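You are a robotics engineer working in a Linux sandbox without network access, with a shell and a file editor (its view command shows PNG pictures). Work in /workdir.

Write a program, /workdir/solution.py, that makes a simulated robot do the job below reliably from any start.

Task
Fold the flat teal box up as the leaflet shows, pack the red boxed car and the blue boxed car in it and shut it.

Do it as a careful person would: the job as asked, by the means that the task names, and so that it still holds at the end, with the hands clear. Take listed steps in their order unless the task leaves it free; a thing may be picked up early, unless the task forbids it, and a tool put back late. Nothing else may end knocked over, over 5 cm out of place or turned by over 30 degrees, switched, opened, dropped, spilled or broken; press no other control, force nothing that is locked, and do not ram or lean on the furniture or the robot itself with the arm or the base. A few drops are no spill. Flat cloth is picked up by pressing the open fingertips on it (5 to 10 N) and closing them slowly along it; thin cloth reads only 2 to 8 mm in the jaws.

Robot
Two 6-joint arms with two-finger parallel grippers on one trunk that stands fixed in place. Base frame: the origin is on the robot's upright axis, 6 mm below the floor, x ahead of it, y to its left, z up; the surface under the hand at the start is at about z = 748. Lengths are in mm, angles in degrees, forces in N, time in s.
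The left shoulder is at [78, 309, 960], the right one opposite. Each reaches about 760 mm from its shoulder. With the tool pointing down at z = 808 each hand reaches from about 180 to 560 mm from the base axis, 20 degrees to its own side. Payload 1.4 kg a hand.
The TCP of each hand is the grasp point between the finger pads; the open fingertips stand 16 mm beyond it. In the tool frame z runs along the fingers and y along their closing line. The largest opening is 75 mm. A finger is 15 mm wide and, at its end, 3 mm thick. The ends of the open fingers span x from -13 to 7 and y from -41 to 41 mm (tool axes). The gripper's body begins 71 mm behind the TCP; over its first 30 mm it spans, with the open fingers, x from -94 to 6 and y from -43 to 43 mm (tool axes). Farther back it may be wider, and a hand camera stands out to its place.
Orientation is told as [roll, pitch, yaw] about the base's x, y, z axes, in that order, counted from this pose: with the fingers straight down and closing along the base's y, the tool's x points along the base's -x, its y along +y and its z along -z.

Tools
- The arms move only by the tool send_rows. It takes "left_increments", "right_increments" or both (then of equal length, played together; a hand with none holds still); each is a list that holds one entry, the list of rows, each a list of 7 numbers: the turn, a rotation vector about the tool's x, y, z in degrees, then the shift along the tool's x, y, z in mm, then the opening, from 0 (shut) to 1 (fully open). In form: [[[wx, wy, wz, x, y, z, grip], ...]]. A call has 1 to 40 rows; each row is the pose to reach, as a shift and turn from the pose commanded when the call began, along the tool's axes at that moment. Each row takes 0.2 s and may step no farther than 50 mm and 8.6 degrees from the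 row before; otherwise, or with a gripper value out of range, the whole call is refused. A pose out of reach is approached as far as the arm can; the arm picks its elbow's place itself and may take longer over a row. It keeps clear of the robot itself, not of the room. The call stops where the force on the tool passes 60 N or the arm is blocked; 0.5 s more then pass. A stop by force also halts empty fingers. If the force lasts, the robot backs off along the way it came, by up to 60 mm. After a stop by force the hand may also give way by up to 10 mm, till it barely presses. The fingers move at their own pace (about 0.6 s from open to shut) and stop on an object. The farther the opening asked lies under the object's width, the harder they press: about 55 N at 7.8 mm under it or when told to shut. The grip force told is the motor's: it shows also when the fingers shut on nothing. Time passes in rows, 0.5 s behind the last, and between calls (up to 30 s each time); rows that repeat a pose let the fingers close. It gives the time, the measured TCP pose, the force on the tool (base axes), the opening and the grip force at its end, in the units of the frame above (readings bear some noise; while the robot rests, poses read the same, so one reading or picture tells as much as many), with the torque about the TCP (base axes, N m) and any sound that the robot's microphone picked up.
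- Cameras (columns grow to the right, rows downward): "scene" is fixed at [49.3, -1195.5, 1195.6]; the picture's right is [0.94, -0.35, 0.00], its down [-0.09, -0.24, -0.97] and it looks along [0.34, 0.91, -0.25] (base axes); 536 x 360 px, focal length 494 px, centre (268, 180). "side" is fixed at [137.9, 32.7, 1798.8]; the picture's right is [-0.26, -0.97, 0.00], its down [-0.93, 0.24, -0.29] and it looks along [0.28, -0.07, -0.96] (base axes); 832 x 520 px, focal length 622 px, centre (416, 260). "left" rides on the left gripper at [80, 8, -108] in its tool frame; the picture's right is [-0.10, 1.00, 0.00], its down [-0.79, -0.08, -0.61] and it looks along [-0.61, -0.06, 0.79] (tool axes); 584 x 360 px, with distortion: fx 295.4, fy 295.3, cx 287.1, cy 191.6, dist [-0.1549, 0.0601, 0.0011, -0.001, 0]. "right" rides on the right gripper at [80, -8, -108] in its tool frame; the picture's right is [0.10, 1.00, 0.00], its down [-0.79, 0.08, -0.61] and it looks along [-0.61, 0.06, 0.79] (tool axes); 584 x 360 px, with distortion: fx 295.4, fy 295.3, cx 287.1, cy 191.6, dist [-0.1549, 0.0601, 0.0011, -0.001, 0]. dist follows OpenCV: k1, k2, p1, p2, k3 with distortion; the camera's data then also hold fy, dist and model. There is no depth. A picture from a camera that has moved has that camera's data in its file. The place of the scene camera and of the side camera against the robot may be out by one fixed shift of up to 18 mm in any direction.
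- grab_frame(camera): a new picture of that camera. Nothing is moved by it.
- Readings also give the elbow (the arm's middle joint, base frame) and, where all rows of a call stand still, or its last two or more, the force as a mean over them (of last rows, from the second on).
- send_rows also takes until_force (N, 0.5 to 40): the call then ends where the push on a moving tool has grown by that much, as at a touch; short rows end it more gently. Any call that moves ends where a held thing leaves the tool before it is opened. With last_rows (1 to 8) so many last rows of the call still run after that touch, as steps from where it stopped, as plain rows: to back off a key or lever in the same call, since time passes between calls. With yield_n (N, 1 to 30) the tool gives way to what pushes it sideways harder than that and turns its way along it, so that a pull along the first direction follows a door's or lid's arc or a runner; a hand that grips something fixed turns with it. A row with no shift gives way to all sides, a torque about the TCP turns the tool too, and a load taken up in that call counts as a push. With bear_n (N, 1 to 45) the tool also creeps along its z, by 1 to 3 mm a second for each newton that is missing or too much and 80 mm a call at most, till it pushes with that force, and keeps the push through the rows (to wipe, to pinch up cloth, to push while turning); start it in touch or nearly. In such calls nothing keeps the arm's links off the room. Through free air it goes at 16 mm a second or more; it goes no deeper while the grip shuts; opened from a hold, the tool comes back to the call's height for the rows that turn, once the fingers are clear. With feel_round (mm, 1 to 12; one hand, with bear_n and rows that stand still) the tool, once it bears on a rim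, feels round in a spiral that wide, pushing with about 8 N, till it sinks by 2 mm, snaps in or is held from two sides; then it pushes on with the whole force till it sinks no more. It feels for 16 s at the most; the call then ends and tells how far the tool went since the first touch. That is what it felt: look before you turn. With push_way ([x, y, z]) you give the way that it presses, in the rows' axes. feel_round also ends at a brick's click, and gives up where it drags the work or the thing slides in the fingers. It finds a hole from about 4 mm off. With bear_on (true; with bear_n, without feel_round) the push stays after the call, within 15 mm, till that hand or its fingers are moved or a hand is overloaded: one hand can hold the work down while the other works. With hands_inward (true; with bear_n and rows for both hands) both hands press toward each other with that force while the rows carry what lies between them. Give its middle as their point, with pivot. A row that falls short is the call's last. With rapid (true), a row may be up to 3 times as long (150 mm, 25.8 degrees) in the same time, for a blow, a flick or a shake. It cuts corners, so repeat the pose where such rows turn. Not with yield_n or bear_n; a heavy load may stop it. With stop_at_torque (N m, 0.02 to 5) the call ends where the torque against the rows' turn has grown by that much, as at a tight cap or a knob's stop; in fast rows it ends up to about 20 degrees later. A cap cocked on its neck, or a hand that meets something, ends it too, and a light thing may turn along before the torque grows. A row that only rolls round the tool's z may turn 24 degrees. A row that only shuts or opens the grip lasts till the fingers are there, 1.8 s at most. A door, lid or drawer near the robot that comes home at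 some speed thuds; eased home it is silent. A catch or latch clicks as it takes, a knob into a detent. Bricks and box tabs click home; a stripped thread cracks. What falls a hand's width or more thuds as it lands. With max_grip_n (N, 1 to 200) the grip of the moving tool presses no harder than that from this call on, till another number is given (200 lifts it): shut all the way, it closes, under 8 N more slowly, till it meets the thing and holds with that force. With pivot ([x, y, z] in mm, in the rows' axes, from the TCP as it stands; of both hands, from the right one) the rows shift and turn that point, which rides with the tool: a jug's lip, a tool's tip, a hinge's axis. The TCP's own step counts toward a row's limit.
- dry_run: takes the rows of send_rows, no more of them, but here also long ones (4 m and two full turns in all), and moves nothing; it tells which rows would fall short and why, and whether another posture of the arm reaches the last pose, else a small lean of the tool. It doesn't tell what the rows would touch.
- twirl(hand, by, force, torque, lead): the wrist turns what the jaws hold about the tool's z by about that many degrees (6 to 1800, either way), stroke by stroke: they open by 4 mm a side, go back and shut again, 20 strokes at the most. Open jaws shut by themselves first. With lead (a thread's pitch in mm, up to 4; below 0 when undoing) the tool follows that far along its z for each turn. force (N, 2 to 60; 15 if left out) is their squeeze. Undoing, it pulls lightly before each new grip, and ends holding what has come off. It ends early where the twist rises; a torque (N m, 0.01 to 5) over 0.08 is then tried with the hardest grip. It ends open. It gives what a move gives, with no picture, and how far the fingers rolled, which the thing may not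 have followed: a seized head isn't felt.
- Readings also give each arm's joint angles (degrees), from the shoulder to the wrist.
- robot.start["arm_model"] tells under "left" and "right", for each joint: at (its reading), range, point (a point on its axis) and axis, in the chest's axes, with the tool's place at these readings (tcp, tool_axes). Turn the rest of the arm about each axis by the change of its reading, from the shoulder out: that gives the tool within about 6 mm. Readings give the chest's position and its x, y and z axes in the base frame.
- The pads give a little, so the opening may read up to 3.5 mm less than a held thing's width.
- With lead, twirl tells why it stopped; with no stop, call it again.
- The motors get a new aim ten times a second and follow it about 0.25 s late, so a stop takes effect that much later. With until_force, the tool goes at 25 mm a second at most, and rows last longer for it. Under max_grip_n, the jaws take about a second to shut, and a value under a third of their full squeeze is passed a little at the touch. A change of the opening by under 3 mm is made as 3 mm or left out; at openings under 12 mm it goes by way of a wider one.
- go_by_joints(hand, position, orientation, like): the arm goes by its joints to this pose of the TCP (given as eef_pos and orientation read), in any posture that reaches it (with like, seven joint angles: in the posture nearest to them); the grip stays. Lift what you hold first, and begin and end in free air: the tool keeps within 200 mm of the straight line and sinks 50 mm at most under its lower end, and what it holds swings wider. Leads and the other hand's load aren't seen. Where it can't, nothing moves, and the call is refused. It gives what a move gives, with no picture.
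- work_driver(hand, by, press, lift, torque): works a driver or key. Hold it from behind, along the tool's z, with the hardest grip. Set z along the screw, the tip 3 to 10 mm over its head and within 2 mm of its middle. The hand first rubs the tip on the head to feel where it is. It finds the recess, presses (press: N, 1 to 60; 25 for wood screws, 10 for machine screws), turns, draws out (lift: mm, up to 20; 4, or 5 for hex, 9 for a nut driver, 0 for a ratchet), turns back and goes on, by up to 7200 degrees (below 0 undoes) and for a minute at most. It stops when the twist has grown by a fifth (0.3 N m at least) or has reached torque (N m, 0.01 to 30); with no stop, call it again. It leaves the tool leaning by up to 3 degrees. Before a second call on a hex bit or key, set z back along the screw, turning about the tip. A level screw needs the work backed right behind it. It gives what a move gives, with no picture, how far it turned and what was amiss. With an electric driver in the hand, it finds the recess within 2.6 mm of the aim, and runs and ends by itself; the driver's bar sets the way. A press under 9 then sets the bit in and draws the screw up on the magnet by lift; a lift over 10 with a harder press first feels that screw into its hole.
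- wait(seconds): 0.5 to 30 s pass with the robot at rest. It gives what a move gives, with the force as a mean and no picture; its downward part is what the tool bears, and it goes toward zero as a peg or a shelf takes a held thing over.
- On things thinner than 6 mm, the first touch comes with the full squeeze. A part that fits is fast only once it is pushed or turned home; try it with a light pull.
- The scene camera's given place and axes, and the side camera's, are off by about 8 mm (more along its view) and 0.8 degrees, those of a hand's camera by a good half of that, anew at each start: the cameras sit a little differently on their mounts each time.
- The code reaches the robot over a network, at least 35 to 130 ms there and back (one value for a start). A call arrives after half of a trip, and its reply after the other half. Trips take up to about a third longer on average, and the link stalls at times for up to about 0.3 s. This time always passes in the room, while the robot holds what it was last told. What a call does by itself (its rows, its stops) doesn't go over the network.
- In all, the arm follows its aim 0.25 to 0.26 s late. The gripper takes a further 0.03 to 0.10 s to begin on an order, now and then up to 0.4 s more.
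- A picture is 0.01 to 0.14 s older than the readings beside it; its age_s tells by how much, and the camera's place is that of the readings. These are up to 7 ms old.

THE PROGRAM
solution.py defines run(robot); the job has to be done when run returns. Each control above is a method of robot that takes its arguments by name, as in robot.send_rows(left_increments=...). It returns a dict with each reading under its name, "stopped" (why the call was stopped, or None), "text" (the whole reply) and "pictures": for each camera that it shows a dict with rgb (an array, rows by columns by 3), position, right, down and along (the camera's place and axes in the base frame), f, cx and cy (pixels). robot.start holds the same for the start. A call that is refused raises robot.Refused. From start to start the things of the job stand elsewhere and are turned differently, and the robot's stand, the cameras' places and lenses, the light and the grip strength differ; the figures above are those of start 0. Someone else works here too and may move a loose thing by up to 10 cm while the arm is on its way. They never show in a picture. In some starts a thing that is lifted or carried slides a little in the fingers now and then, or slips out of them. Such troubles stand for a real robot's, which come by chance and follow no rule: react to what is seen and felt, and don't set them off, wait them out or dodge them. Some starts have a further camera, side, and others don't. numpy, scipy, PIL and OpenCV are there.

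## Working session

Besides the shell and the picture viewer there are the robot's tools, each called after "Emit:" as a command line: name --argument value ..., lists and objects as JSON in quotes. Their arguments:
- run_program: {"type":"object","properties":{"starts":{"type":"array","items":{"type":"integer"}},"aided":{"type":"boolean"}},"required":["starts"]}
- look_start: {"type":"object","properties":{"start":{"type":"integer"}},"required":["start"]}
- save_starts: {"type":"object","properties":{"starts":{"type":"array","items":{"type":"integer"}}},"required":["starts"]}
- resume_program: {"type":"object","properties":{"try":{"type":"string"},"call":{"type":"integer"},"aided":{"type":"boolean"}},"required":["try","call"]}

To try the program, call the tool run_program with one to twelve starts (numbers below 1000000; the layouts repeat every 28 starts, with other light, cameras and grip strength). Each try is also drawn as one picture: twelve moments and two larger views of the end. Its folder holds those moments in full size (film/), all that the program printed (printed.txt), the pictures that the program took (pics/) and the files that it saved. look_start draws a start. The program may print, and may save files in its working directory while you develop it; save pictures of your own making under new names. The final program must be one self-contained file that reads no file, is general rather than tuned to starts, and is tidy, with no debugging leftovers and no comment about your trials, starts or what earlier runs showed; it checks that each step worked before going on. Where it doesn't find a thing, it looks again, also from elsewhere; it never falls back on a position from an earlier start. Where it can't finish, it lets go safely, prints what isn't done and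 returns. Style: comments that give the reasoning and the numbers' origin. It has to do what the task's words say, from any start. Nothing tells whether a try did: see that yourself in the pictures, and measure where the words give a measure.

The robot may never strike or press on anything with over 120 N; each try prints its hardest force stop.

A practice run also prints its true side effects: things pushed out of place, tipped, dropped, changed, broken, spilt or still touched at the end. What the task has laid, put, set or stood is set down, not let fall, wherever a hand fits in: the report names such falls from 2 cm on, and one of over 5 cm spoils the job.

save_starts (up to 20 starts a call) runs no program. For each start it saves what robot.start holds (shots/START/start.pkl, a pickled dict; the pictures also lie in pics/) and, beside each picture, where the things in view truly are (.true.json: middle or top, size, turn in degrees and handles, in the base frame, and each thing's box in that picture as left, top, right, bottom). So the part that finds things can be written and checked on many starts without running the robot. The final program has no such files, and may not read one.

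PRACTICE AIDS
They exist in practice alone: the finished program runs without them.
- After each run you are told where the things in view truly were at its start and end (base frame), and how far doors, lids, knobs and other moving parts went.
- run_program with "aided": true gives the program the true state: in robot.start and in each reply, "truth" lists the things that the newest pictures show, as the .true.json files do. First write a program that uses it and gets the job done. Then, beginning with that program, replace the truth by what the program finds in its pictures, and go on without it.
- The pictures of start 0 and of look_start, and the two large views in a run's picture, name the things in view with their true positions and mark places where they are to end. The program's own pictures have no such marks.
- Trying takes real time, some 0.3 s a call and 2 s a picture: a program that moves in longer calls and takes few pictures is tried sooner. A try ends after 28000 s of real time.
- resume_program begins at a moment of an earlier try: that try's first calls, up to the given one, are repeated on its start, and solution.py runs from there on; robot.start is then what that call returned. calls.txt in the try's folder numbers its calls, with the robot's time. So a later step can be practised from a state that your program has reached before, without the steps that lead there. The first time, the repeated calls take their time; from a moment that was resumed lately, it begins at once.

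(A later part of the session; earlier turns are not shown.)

```bash
cd /workdir && ls -la && wc -l *.py src/*.py && cat src/a_geom.py src/b_arm.py
```

```text
total 18120
drwxr-xr-x  9 agent agent     4096 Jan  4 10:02 .
drwxr-xr-x 22 root  root      4096 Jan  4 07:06 ..
drwxr-xr-x  2 agent agent     4096 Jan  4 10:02 __pycache__
-rw-r--r--  1 agent agent 18316928 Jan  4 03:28 avg.npy
-rw-r--r--  1 agent agent     1268 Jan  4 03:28 avg.py
-rw-r--r--  1 agent agent    14961 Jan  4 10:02 box.py
-rw-r--r--  1 agent agent      319 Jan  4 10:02 build.py
-rw-r--r--  1 agent agent      877 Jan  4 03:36 cal1.py
-rw-r--r--  1 agent agent     2440 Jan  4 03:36 cal2.py
-rw-r--r--  1 agent agent     2586 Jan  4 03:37 cal3.py
-rw-r--r--  1 agent agent     1953 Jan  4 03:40 cal4.py
-rw-r--r--  1 agent agent     9297 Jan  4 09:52 core.py
-rw-r--r--  1 agent agent     2400 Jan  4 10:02 devh.py
-rw-r--r--  1 agent agent     2103 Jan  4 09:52 dry.py
-rw-r--r--  1 agent agent    14901 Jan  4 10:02 final.py
-rw-r--r--  1 agent agent     2522 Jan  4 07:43 geo.py
-rw-r--r--  1 agent agent      143 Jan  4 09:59 ld.py
-rw-r--r--  1 agent agent      339 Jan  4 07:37 lg.py
-rw-r--r--  1 agent agent      356 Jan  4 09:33 lg2.py
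-rw-r--r--  1 agent agent     5690 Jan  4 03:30 lib0.py
-rw-r--r--  1 agent agent      750 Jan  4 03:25 mont.py
drwxr-xr-x  2 agent agent     4096 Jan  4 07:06 pics
-rw-r--r--  1 agent agent     2142 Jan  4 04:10 plan1.py
-rw-r--r--  1 agent agent      817 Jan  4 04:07 rect.py
drwxr-xr-x 59 agent agent     4096 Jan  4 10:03 runs
-rw-r--r--  1 agent agent     1115 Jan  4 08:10 s2.py
-rw-r--r--  1 agent agent      498 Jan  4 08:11 s3.py
drwxr-xr-x 30 agent agent     4096 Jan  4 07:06 shots
-rw-r--r--  1 agent agent     1170 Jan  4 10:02 solution.py
drwxr-xr-x  2 agent agent     4096 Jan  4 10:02 src
-rw-r--r--  1 agent agent     1084 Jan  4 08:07 srch.py
-rw-r--r--  1 agent agent     8533 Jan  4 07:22 st2.py
-rw-r--r--  1 agent agent     5106 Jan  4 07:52 st3.py
-rw-r--r--  1 agent agent     2251 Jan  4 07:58 st4.py
-rw-r--r--  1 agent agent     6435 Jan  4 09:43 st5.py
-rw-r--r--  1 agent agent     9347 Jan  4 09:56 st6.py
drwxr-xr-x  3 agent agent     4096 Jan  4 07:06 start0
-rw-r--r--  1 agent agent     4122 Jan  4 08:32 steps.py
-rw-r--r--  1 agent agent     1059 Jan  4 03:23 tab.py
-rw-r--r--  1 agent agent     2924 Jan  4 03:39 tips.py
drwxr-xr-x  2 agent agent     4096 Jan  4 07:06 v
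-rw-r--r--  1 agent agent     7554 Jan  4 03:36 vis0.py
    24 avg.py
   363 box.py
     4 build.py
    15 cal1.py
    35 cal2.py
    38 cal3.py
    29 cal4.py
   142 core.py
    47 devh.py
    31 dry.py
   362 final.py
    39 geo.py
     6 ld.py
     9 lg.py
     9 lg2.py
    98 lib0.py
    15 mont.py
    37 plan1.py
    15 rect.py
    13 s2.py
     7 s3.py
    17 solution.py
    17 srch.py
   125 st2.py
    70 st3.py
    32 st4.py
    87 st5.py
   117 st6.py
    59 steps.py
    19 tab.py
    45 tips.py
   133 vis0.py
   101 src/a_geom.py
   264 src/b_arm.py
  2424 total
"""Fold a flat roll-end mailer box, pack two boxed toy cars in it and shut it.

Units are mm, degrees, N and s.  The box frame has its origin on the table
under the middle of the box's floor, u toward the lid, v to the left, z up.

The arms are soft and their readings are degrees off, so the program
  * calibrates both arms against the flat blank with the hand cameras,
  * follows the box and the angle of each crease with a model of its panels,
  * pushes by adding to each command the joint deflection that the push needs.
"""
import re
from collections import namedtuple

import cv2
import numpy as np
from scipy.ndimage import map_coordinates
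from scipy.optimize import least_squares
from scipy.spatial.transform import Rotation


class Trouble(Exception):
    """A step did not come out as it should."""


class Moved(Trouble):
    """A thing is no longer where it was last seen."""


class Slipped(Trouble):
    """A carried thing has left the fingers."""


# ---------------------------------------------------------------- geometry

U, V, Z = np.eye(3)
NOTHING = np.zeros(3)


def vec(*x):
    return np.array(x, float)


def norm(v):
    return float(np.linalg.norm(v))


def sin(a):
    return np.sin(np.radians(a))


def cos(a):
    return np.cos(np.radians(a))


def atan(y, x):
    return np.degrees(np.arctan2(y, x))


def wrap(a, period=360):
    return (a + period / 2) % period - period / 2


def heading(a):
    """Level unit vector at the angle a from the first axis."""
    return vec(cos(a), sin(a), 0)


def turn(rotvec):
    return cv2.Rodrigues(np.radians(np.asarray(rotvec, float)))[0]


def rotvec(R):
    return Rotation.from_matrix(R).as_rotvec(degrees=True)


def sweep(a, b, step):
    """Values after a up to b, no farther apart than step."""
    return np.linspace(a, b, int(abs(b - a) / step) + 2)[1:]


def tool(camera, lean=0, toward=0):
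    """Tool axes: fingers down, the camera's side at the heading `camera`,
    the wrist leaning by `lean` to the heading `toward`."""
    x = heading(camera)
    return turn(np.cross(Z, heading(toward)) * lean) @ np.array([x, np.cross(-Z, x), -Z]).T


class Frame(namedtuple('Frame', 'origin yaw')):
    """A level frame on the table."""

    @property
    def axes(self):
        return turn(Z * self.yaw)

    def to_base(self, p):
        return self.origin + np.asarray(p, float) @ self.axes.T

    def from_base(self, p):
        return (p - self.origin) @ self.axes


# -------------------------------------------------------------------- arms

Pose = namedtuple('Pose', 'p R opening wrench')
OPEN = 75.0
TIP = 16.0                                  # fingertips beyond the TCP
STIFFNESS = vec(80, 80, 80, 10, 10, 10)     # N m/rad: deflection against force read
MID_POSTURE = vec(25, 40, 95, 45, 90, 0)
# Spread of an arm's errors: joint zeros (degrees), joint scales (degrees per
# radian), sag (degrees per N m), and the camera's mount (mm, degrees).
ERROR_SPREAD = vec(1.5, 1.5, 1.5, 4, 2, 4, .5, 1, .5, .5, .5, .2,
                   .001, .08, .1, .4, .6, .1, 4, 4, 4, .4, .4, .4)


class Arm:
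    """Kinematics, calibration and commanded state of one arm."""

    JOINTS = [0, 1, 3, 4, 5, 6]             # the third reading is a fixed joint

    def __init__(self, link, name):
        self.link, self.name = link, name
        self.sign = 1 if name == 'left' else -1
        start = link.reply
        model, chest = start['arm_model'][name], vec(*start['chest position'])
        self.zero, self.range, points, axes = (
            np.array(model[k], float)[self.JOINTS] for k in ('at', 'range', 'point', 'axis'))
        self.points = points + chest
        self.axes = axes / np.linalg.norm(axes, axis=1, keepdims=True)
        self.tcp = vec(*model['tcp']) + chest
        self.tool_axes = Rotation.from_matrix(np.array(model['tool_axes']).T).as_matrix()
        self.mid_load = self.own_weight(MID_POSTURE)
        self.errors = np.zeros(len(ERROR_SPREAD))
        self.frame = Frame(NOTHING, 0.0)    # the box frame as this arm sees it
        self.q = self.zero
        self.read(start)
        self.bias = np.zeros(6)
        self.rebase(min(OPEN, self.width))

    # Kinematics

    def chain(self, q):
        """TCP, tool axes, and a point and the axis of each joint."""
        R, t, points, axes = np.eye(3), NOTHING, [], []
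        for point, axis, angle in zip(self.points, self.axes, q - self.zero):
            points.append(R @ point + t)
            axes.append(R @ axis)
            R = R @ turn(axis * angle)
            t = points[-1] - R @ point
        return R @ self.tcp + t, R @ self.tool_axes, np.array(points), np.array(axes)

    def jacobian(self, q):
        p, _, points, axes = self.chain(q)
        return np.vstack([np.cross(axes, p - points).T, axes.T])

    def inverse(self, p, R, q=None):
        """Joint angles for a tool pose, and how far they miss it."""
        if q is None:
            swing = atan(*(p - self.points[0])[1::-1])
            roll = self.sign * wrap(atan(R[1, 0], R[0, 0]) - swing - 180)
            q = vec(-self.sign * swing, 35, 90, 50, 90, roll)
        scale = vec(1, 1, 1, 200, 200, 200)  # a radian counts as 200 mm
        for _ in range(60):
            p_now, R_now = self.chain(q)[:2]
            miss = scale * np.r_[p - p_now, np.radians(rotvec(R @ R_now.T))]
            if norm(miss) < 0.03:
                break
            J = scale[:, None] * self.jacobian(q)
            step = np.degrees(np.linalg.solve(J.T @ J + 25 * np.eye(6), J.T @ miss))
            q = q + step * min(1, 20 / abs(step).max())
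        return q, norm(miss)

    def margin(self, q):
        return np.minimum(q - self.range[:, 0], self.range[:, 1] - q).min()

    # Calibration: true joint angles = readings + zero, scale and sag errors

    def own_weight(self, q):
        """Joint torques from rough link masses; only their trend matters."""
        p, R, at, axes = self.chain(q)
        centres = np.array([(at[1] + at[2]) / 2, (at[2] + at[3]) / 2, (at[3] + at[4]) / 2,
                            at[4], p + R @ vec(-40, 0, -85)])
        kg = vec(1, 1, .4, .4, .8)
        moments = [kg[max(j - 1, 0):] @ (centres[max(j - 1, 0):] - at[j]) for j in range(6)]
        return np.sum(axes * np.cross(moments, -9.81e-3 * Z), axis=1)

    def error_terms(self, q):
        return np.array([np.ones(6), np.radians(q - MID_POSTURE), self.own_weight(q) - self.mid_load])

    def offset(self, q):
        return (self.errors[:18].reshape(3, 6) * self.error_terms(q)).sum(0)

    def pose(self):
        """Where the tool truly is."""
        return self.chain(self.q + self.offset(self.q))[:2]

    def mount(self, errors=None):
        """The camera's place and axes in the tool frame."""
        errors = self.errors if errors is None else errors
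        axes = turn(Z * (90 + 5.59 * self.sign)) @ turn(U * -37.76)
        return vec(80, 8 * self.sign, -108) + errors[18:21], axes @ turn(errors[21:])

    def joints_for(self, pose, q=None):
        """Readings at which the tool truly has this pose, and the command
        that also makes it push with the pose's wrench."""
        true, miss = self.inverse(pose.p, pose.R, None if q is None else q + self.offset(q))
        q = true - self.offset(true - self.offset(true))
        command = q + self.bias + np.degrees(self.jacobian(q).T @ pose.wrench / 1000 / STIFFNESS)
        if miss > 1 or self.margin(command) < 1:
            raise Trouble(f'the {self.name} hand cannot reach {pose.p.round()}')
        return q, command

    # State

    def read(self, reply):
        self.reading = vec(*reply[self.name + '_eef_pos']), vec(*reply[self.name + '_orientation'])
        R = Rotation.from_euler('xyz', self.reading[1], degrees=True).as_matrix() @ tool(180)
        # The pose is told more finely than the joint angles are.
        self.q = self.inverse(self.reading[0], R, vec(*reply[self.name + '_joint angles'])[self.JOINTS])[0]
        self.width = reply[self.name + '_grip_width']

    def rebase(self, opening):
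        """The robot now commands the measured pose."""
        self.sent = self.q
        self.aim = Pose(*self.pose(), opening, np.zeros(6))

    def trim(self):
        """In free air, take most of the gap between command and reading into
        later commands; the rest is joint friction, which changes sides."""
        self.bias = self.bias + 0.7 * (self.sent - self.q - self.bias)

    # Poses and moves in the box frame

    @staticmethod
    def fingertip(R, gap, side):
        """From the TCP to the point between the fingertips, or to the tip of
        the finger that lies toward `side`."""
        return R @ vec(0, 0 if side is None else np.sign(R[:, 1] @ side) * (gap / 2 + 1), TIP)

    def at(self, point, R, gap=0, side=None, force=NOTHING, opening=None):
        """Pose with a fingertip at `point` that pushes with `force`.  The jaws
        are `gap` apart; a smaller `opening` makes them squeeze."""
        axes = self.frame.axes
        lever, force = axes @ self.fingertip(R, gap, side), axes @ force
        return Pose(self.frame.to_base(point) - lever, axes @ R,
                    gap if opening is None else opening, np.r_[force, np.cross(lever, force)])

    def tip(self, side=None):
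        p, R = self.pose()
        return self.frame.from_base(p) + self.fingertip(self.frame.axes.T @ R, self.width, side)

    def go(self, *poses, **how):
        self.link.move({self: poses}, **how)

    def travel(self, pose, rest=1):
        self.link.travel({self: pose}, rest)

    def jaws(self, opening, grip=200, rest=0):
        self.go(self.aim._replace(opening=opening), grip=grip, rest=rest)


class Link:
    """Turns poses into rows, and keeps track of what the robot was told."""

    def __init__(self, robot):
        self.robot, self.reply = robot, robot.start
        self.arms = Arm(self, 'left'), Arm(self, 'right')

    def call(self, control, **arguments):
        try:
            self.reply = getattr(self.robot, control)(**arguments)
        except self.robot.Refused as refusal:
            raise Trouble(f'{control} was refused: {refusal}') from None
        for arm in self.arms:
            arm.read(self.reply)

    def wait(self, seconds):
        self.call('wait', seconds=seconds)

    def picture(self, arm):
        return self.robot.grab_frame(camera=arm.name)['pictures'][arm.name]

    def move(self, ways, step=30, swing=7, rest=0, **how):
        """Straight lines through the poses of each arm, in step with each
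        other.  A row spans `step` mm, `swing` degrees and 2.5 N at most."""
        paths = {arm: [arm.aim] for arm in ways}
        for k in range(max(map(len, ways.values()))):
            legs = {arm: (paths[arm][-1], way[min(k, len(way) - 1)]) for arm, way in ways.items()}
            rows = max(max(norm(b.p - a.p) / step, norm(rotvec(a.R.T @ b.R)) / swing,
                           norm((b.wrench - a.wrench)[:3]) / 2.5, 1) for a, b in legs.values())
            for arm, (a, b) in legs.items():
                paths[arm] += [Pose(a.p + t * (b.p - a.p), a.R @ turn(t * rotvec(a.R.T @ b.R)),
                                    a.opening + t * (b.opening - a.opening),
                                    a.wrench + t * (b.wrench - a.wrench))
                               for t in np.linspace(0, 1, int(np.ceil(rows - 1e-6)) + 1)[1:]]
        commands = {}
        for arm, path in paths.items():
            q, commands[arm] = arm.q, []
            for pose in path[1:]:
                q, command = arm.joints_for(pose, q)
                commands[arm].append((command, pose.opening))
        self.play(commands, rest, **how)
        for arm, path in paths.items():
            arm.aim = path[-1]

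    def travel(self, goals, rest=1, **how):
        """A long move through free air.  It is straight in the joints, so the
        wrist never has to roll through its stop."""
        ends = {arm: arm.joints_for(pose)[1] for arm, pose in goals.items()}
        rows = max(self.rows_needed(arm, end) for arm, end in ends.items())
        self.play({arm: [(q, goals[arm].opening) for q in np.linspace(arm.sent, end, rows + 1)[1:]]
                   for arm, end in ends.items()}, rest, **how)
        for arm, pose in goals.items():
            arm.aim = pose

    @staticmethod
    def rows_needed(arm, end):
        rates = [arm.jacobian(q) @ (end - arm.sent) for q in np.linspace(arm.sent, end, 5)]
        return 1 + int(max(max(norm(np.radians(r[:3])) / 30, norm(r[3:]) / 7) for r in rates))

    def play(self, commands, rest=0, grip=None, loaded=False):
        """Send joint commands as rows, 40 to a call."""
        todo = {arm: rows + rows[-1:] * rest for arm, rows in commands.items()}
        options = {} if grip is None else {'max_grip_n': grip}
        while any(todo.values()):
            self.call('send_rows', **options, **{
                arm.name + '_increments': [self.increments(arm, rows[:40])] for arm, rows in todo.items()})
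            DEV.log(self, todo)  #dev
            stopped, text = self.reply['stopped'], self.reply['text']
            if 'commanded pose is now the measured' in text:
                row = re.search(r'row (\d+)', stopped)
                for arm, rows in todo.items():
                    todo[arm] = rows[min(int(row[1]) if row else 1, len(rows)) - 1:]
                    arm.rebase(todo[arm][0][1])
                if 'held thing left' not in stopped:
                    raise Trouble(stopped)
                if loaded:
                    raise Slipped(stopped)
                # Card that folds away between the jaws ends the call too: go on.
                gap = max(self.rows_needed(arm, rows[0][0]) for arm, rows in todo.items()) * 2
                todo = {arm: [(q, rows[0][1]) for q in np.linspace(arm.sent, rows[0][0], gap + 1)[1:]] + rows[1:]
                        for arm, rows in todo.items()}
                continue
            for arm, rows in todo.items():
                arm.sent, todo[arm] = rows[:40][-1][0], rows[40:]
            if 'hand out of reach' in text:
                for arm in todo:
                    self.resync(arm)
                raise Trouble(re.search(r'\w+ hand out of reach.*', text)[0])

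    @staticmethod
    def increments(arm, rows):
        p0, R0 = arm.chain(arm.sent)[:2]
        poses = [(arm.chain(q), np.clip(opening / OPEN, 0, 1)) for q, opening in rows]
        return [np.r_[rotvec(R0.T @ R), R0.T @ (p - p0), grip].tolist() for (p, R, _, _), grip in poses]

    def resync(self, arm):
        """Rows are relative, so one that falls short leaves the commanded pose
        unknown.  An absolute move to where the hand is makes it known again."""
        q = arm.q
        self.call('go_by_joints', hand=arm.name, position=arm.reading[0].tolist(),
                  orientation=arm.reading[1].tolist(), like=list(self.reply[arm.name + '_joint angles']))
        arm.rebase(arm.aim.opening)
        arm.sent = q
```

```bash
cd /workdir && cat build.py devh.py && cat solution.py && cat vis0.py
```

```text
import glob,sys
src=''.join(open(f).read() for f in sorted(glob.glob('/workdir/src/*.py'))).rstrip()+'\n'
open('/workdir/box.py','w').write(src.replace('import re\n','import re; from devh import DEV\n',1))
open('/workdir/final.py','w').write(''.join(l for l in src.splitlines(True) if not l.rstrip().endswith('#dev')))
"""development hooks: logging, truth, checkpoints"""
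import pickle, numpy as np
from lib0 import SHORT
np.set_printoptions(precision=1,suppress=True,linewidth=170)
def load(path):
    f=open(path,'rb'); L=[]
    while 1:
        try: L.append(pickle.load(f))
        except EOFError: return L
class Counted:
    def __init__(s,r): s._r=r; s.start=r.start; s.Refused=r.Refused; DEV.take(r.start)
    def __getattr__(s,k):
        f=getattr(s._r,k)
        def g(**a):
            DEV.n+=1; r=f(**a); DEV.take(r); return r
        return g
class Dev:
    n=0; t=0; ang={}; seen={}; box=None; cars=[]; truth=[]; verbose=True; dry=False
    def take(s,r):
        s.t=r.get('t',s.t); s.truth=r.get('truth',[]); cars=[]
        for t in s.truth:
            n=t['name']
            if n=='flat teal box': s.box=[*t['centre'],(t['yaw']+270)%360-180,t['tilt']]
            elif n[14:] in SHORT: s.ang[SHORT[n[14:]]]=t['now']
            elif n=='boxed car': cars.append(t)
        s.cars=cars
    def dump(s,name,x):
        if not s.dry:
            with open(name,'ab') as f: pickle.dump(x,f)
    def say(s,*a):
        if not s.dry:
            with open('dev.txt','a') as f: print(f'{s.n} {s.t:.0f}s',*a,file=f)
    def log(s,link,todo):
        r=link.reply; note=[l for l in r['text'].split('\n') if not l.startswith(('stops so far','t:','left_','right_','left joints','right joints','chest','truth'))]
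        if note: s.say('NOTE',note)
        s.dump('log.pkl',dict(n=s.n,t=r['t'],**{a.name:dict(frm=a.sent,path=np.array([q for q,_ in todo.get(a,[])[:40]]),q=a.q,w=a.width,bias=a.bias,F=r[a.name+'_ft_force'],tip=a.tip()) for a in link.arms}))
    def note(s,tag,arm=None,side=None):
        ch=' '.join(f'{k}{v:.0f}' for k,v in sorted(s.ang.items()) if abs(v-s.seen.get(k,0))>1.5 and not s.seen.update({k:v}))
        b=s.box and ' '.join(f'{x:.0f}' for x in s.box)
        s.say(tag,*([arm.tip(side),arm.width] if arm else []),'' if b==s.seen.get('box') else f'<{b}>',ch); s.seen['box']=b
    def save(s,job,name):
        if s.dry: return
        l=job.link; r,rep=l.robot,l.reply; l.robot=l.reply=None
        pickle.dump((job,s.n,s.ang),open(f'state_{name}.pkl','wb')); l.robot,l.reply=r,rep; s.say('SAVED',name)
    def restore(s,robot,path):
        job,s.n,ang=pickle.load(open(path,'rb')); s.ang.update(ang); job.link.robot=Counted(robot); job.link.reply=robot.start; return job
DEV=Dev()
import sys; sys.path.insert(0,'/workdir')
from box import *
from devh import *
def view(arm,target,cam,lean,toward,dist):
    s=arm.sign; Rr=tool(s*cam,lean,s*toward); eye=vec(target[0],s*target[1],740)-Rr@vec(-.38,0,.925)*dist
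    return Pose(eye-Rr@vec(80,0,-108),Rr,75,np.zeros(6))
def run(robot):
    l=Link(Counted(robot)); DEV.dump('start.pkl',{k:v for k,v in robot.start.items() if k!='pictures'}); box=DEV.box; cars=sorted(DEV.cars,key=lambda t:-t['centre'][1])
    PARK=((430,225),160,15,160,380)
    l.travel({a:view(a,*PARK) for a in l.arms})
    for a in l.arms:
        s=a.sign; c=cars[0 if s>0 else -1]['centre']; c=(c[0],s*c[1]); F=Frame(vec(*box[:3]),box[3]); B=lambda u,v:F.to_base((u,s*v,0))[:2]*[1,s]
        for k,v in enumerate((PARK,((430,50),135,15,135,390),((430,30),85,12,110,360),((420,0),185,18,125,340),(B(-20,20),150,12,130,250),(B(30,0),110,30,110,260),(c,175,10,170,300),(c,110,10,150,280))):
            try: a.travel(view(a,*v))
            except Trouble as e: DEV.say(a.name,k,e); continue
            DEV.dump('looks.pkl',dict(h=a.name,k=k,c=l.picture(a),q=a.q,w=a.width,truth=DEV.truth,box=DEV.box))
        a.travel(view(a,*PARK))
from lib0 import *
from scipy.ndimage import map_coordinates
def mirror(half): return half+[(u,-v) for u,v in half[::-1]]
def flip(poly): return [(u,-v) for u,v in poly[::-1]]
SIDE=[(-66.5,76.5),(66.5,76.5),(66.5,120),(-66.5,120)]
FE=[(-65.6,80),(-65.6,118.2),(-102,118.2),(-121,108),(-121,80)]
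BE=[(65.6,80),(116.3,80),(116.3,108),(98,118),(65.6,118)]
WING=[(120,71.8),(234,71.8),(222,106.8),(157,106.8),(145,100.5),(135,94),(126,85.5),(121.5,79)]
PANELS={
 'base':(None,None,None,mirror([(69,76.5),(-69,76.5)])),
 'LS':('base',(0,76.5),(1,0),SIDE),'RS':('base',(0,-76.5),(-1,0),flip(SIDE)),
 'LFE':('LS',(-65.6,0),(0,1),FE),'RFE':('RS',(-65.6,0),(0,1),flip(FE)),
 'LBE':('LS',(65.6,0),(0,-1),BE),'RBE':('RS',(65.6,0),(0,-1),flip(BE)),
 'FW':('base',(-69,0),(0,1),mirror([(-69,77.3),(-111.9,77.3)])),
 'WT':('FW',(-111.9,0),(0,1),mirror([(-111.9,74),(-118.8,74)])),
 'IW':('WT',(-118.8,0),(0,1),mirror([(-118.8,74),(-160.3,71.5),(-160.3,59.5),(-163.2,59.5),(-163.2,25.5),(-160.3,25.5)])),
 'BW':('base',(69.2,0),(0,-1),mirror([(112.1,76.5),(69.2,76.5)])),
 'LID':('BW',(112.1,0),(0,-1),mirror([(240.5,72.3),(112.1,72.3)])),
 'LW':('LID',(0,71.8),(1,0),WING),'RW':('LID',(0,-71.8),(-1,0),flip(WING)),
 'FL':('LID',(240.5,0),(0,-1),mirror([(276.3,55),(240.5,67)])),
}
def frames(ang):
    F={'base':(np.eye(3),np.zeros(3))}
    for n,(par,pv,ax,_) in PANELS.items():
        if par:
            R=rotv([*ax,0],ang.get(n,0)); c=np.array([*pv,1.5]); Rp,tp=F[par]
            F[n]=(Rp@R,Rp@(c-R@c)+tp)
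    return F
def inpoly(P,poly):
    poly=np.asarray(poly,float); x,y=P[:,0,None],P[:,1,None]; a=poly; b=np.roll(poly,-1,0)
    with np.errstate(all='ignore'):
        c=((a[:,1]>y)!=(b[:,1]>y))&(x<(b[:,0]-a[:,0])*(y-a[:,1])/(b[:,1]-a[:,1])+a[:,0])
    return c.sum(1)%2==1
def edge_samples(step=3.):
    out=[]
    for n,(_,_,_,poly) in PANELS.items():
        p=np.array(poly,float); area=np.sum(p[:,0]*np.roll(p[:,1],-1)-p[:,1]*np.roll(p[:,0],-1))
        for i,(a,b) in enumerate(zip(p,np.roll(p,-1,0))):
            L=np.linalg.norm(b-a)
            if L<5: continue
            t=(b-a)/L; nn=np.array([t[1],-t[0]])*np.sign(area); k=max(1,int((L-3)/step))
            for s in (np.arange(k)+.5)/k*(L-3)+1.5:
                q=a+t*s; o=(q+nn*1.0)[None]
                if any(inpoly(o,PANELS[m][3])[0] for m in PANELS): continue
                out.append((n,q,t,nn,i))
    return out
ES=edge_samples()
E_N=np.array([e[0] for e in ES]);E_P=np.array([e[1] for e in ES]);E_T=np.array([e[2] for e in ES]);E_O=np.array([e[3] for e in ES]);E_I=np.array([e[4] for e in ES])
def teal(rgb):
    f=rgb.astype(np.float32); return (f[...,1]+f[...,2]-2*f[...,0])/(f.sum(2)+40)
def hit(F,eye,P,skip=None):
    """first panel crossing along eye->P (param t) """
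    T=np.full(len(P),np.inf)
    for n,(R,t) in F.items():
        e=(eye-t)@R; q=(P-t)@R
        with np.errstate(all='ignore'): s=(1.5-e[2])/(q[:,2]-e[2])
        m=(s>0)&inpoly((e+(q-e)*s[:,None])[:,:2],PANELS[n][3])
        if skip is not None: m&=skip!=n
        T=np.where(m,np.minimum(T,s),T)
    return T
def campose(c): return np.array([c['right'],c['down'],c['along']]).T,np.array(c['position'],float)
def proj(c,Rc,pc,P): return project({**c,'position':pc,'right':Rc[:,0],'down':Rc[:,1],'along':Rc[:,2]},P)
def finger_mask(c,h,w,grow=5):
    Rc=np.array([[-.1,1,0],[-.79,-.08,-.61],[-.61,-.06,.79]]).T*[[1],[1],[1]]; pc=np.array([80,8,-108.])
    if h=='right': Rc=np.array([[.1,1,0],[-.79,.08,-.61],[-.61,.06,.79]]).T; pc=np.array([80,-8,-108.])
    m=np.zeros(c['rgb'].shape[:2],np.uint8)
    for s in(-1,1):
        P=np.array([(x,s*(w/2+y),z) for z,x0,t in((17,-7,3),(-20,-42,12),(-58,-94,29)) for x in(x0,7) for y in(0,t)],float)
        cv2.fillConvexPoly(m,cv2.convexHull(proj(c,Rc,pc,P).astype(np.int32)),1)
    m[295:]=1
    return cv2.dilate(m,np.ones((2*grow+1,)*2,np.uint8))
def coarse(c,Rc,pc,ang,mask,reach=45):
    t=teal(c['rgb']); T=np.clip((t-0.08)/0.08,-1,1)*(mask==0); F=frames(ang); best=None
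    T=cv2.copyMakeBorder(cv2.resize(T.astype(np.float32),None,fx=.5,fy=.5,interpolation=cv2.INTER_AREA),*[reach//2]*4,cv2.BORDER_CONSTANT,value=0)
    for roll in (-6,-3,0,3,6):
        R=Rc@rotv([0,0,1],roll); m=np.zeros((c['rgb'].shape[0]//2,c['rgb'].shape[1]//2),np.uint8)
        for n,(Rp,tp) in F.items():
            p=np.array(PANELS[n][3],float); p=np.concatenate([np.linspace(a,b,4,endpoint=False) for a,b in zip(p,np.roll(p,-1,0))])
            P=np.c_[p,np.full(len(p),1.5)]@Rp.T+tp
            if ((P-pc)@R[:,2]).min()<10: continue
            cv2.fillPoly(m,[(proj(c,R,pc,P)/2).round().astype(np.int32)],1)
        k=m.astype(np.float32); k=k-cv2.GaussianBlur(k,(0,0),6)
        S=cv2.matchTemplate(T,k,cv2.TM_CCORR); _,v,_,loc=cv2.minMaxLoc(S)
        if best is None or v>best[0]: best=(v,R,2*(np.array(loc)-reach//2))
    _,R,d=best
    return R@Rot.from_rotvec([d[1]/c['f'],-d[0]/c['f'],0]).as_matrix()
def model_points(ang,eye,sel=None):
    F=frames(ang); P=np.zeros((len(ES),3));Tn=P.copy();O=P.copy()
    for n,(R,t) in F.items():
        m=E_N==n; e=(eye-t)@R
        facing=np.sum((e[:2]-E_P[m])*E_O[m],1)>0
        z=np.where(facing==(e[2]>1.5),ZB,3-ZB) if 0 else np.where(facing,ZB,3.) if e[2]>1.5 else np.where(facing,3-ZB,0.)
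        P[m]=np.c_[E_P[m],z]@R.T+t; Tn[m]=E_T[m]@R[:,:2].T; O[m]=E_O[m]@R[:,:2].T
    return F,P,Tn,O
ZB=1.5
def measure(c,t,Rc,pc,ang,mask,rng):
    F,P,Tn,O=model_points(ang,pc)
    uv=proj(c,Rc,pc,P); d=proj(c,Rc,pc,P+Tn)-uv; n=np.c_[d[:,1],-d[:,0]]; n/=np.linalg.norm(n,axis=1)[:,None]+1e-9
    n*=np.sign(np.sum(n*(proj(c,Rc,pc,P+O)-uv),1))[:,None]
    H,W=t.shape; ok=((P-pc)@Rc[:,2]>20)&(uv[:,0]>4)&(uv[:,0]<W-5)&(uv[:,1]>4)&(uv[:,1]<H-5)
    ok[ok]&=mask[uv[ok,1].astype(int),uv[ok,0].astype(int)]==0
    dist=np.linalg.norm(P-pc,axis=1)
    ok&=hit(F,pc,P,E_N)>1-4/dist
    for k in(2.5,5,8): ok&=np.isinf(hit(F,pc,P+O*k))
    i=np.where(ok)[0]; s=np.arange(-rng-1.5,rng+1.6,.5)
    q=uv[i,None]+n[i,None]*s[None,:,None]
    pr=map_coordinates(t,[q[...,1]-.5,q[...,0]-.5],order=1,mode='nearest')
    g=pr[:,:-4]-pr[:,4:]; sg=s[2:-2]
    g=g*(pr[:,:-4]>0.03)
    j=np.argmax((g*np.exp(-.5*(sg/rng)**2))[:,1:-1],1)+1; r=np.arange(len(i)); a,b,cc=g[r,j-1],g[r,j],g[r,j+1]
    off=sg[j]+.5*np.clip(.5*(a-cc)/np.minimum(a-2*b+cc,-1e-6),-1,1)
    good=b>0.1
    return i[good],(uv[i]+n[i]*off[:,None])[good],n[i][good],len(i)
def fit(c,Rc,pc,ang,mask,ranges=(14,8,4,2.5,2.5)):
    t=teal(c['rgb']); R0_,p0=Rc,pc
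    for rng in ranges:
        i,tg,n,nv=measure(c,t,Rc,pc,ang,mask,rng)
        P=model_points(ang,pc)[1][i]
        for it in range(4):
            def res(x): return np.sum((proj(c,Rc@Rot.from_rotvec(x[:3]).as_matrix(),pc+x[3:],P)-tg)*n,1)
            r=res(np.zeros(6)); h=[1e-4]*3+[1e-2]*3; J=np.array([(res(np.eye(6)[k]*h[k])-r)/h[k] for k in range(6)]).T
            w=1/(1+(r/(rng/5))**2)
            A=J.T@(J*w[:,None])+np.diag([100]*3+[.002]*3)
            x=-np.linalg.solve(A,J.T@(w*r)); Rc=Rc@Rot.from_rotvec(x[:3]).as_matrix(); pc=pc+x[3:]
    return Rc,pc,dict(i=i,r=r,tg=tg,n=n,nv=nv,A=A,P=P)
def draw(c,Rc,pc,ang,info=None,k=2,mask=None):
    im=cv2.resize(c['rgb'][:,:,::-1],None,fx=k,fy=k,interpolation=cv2.INTER_CUBIC)
    for u in proj(c,Rc,pc,model_points(ang,pc)[1]): cv2.circle(im,tuple((u*k).clip(-1e4,1e4).astype(int)),1,(0,0,255),-1)
    if info:
        for u in info['tg']: cv2.circle(im,tuple((u*k).astype(int)),1,(255,255,255),-1)
    if mask is not None:
        cs,_=cv2.findContours(cv2.resize(mask,None,fx=k,fy=k),0,1); cv2.drawContours(im,cs,-1,(255,0,255),1)
    return im
```

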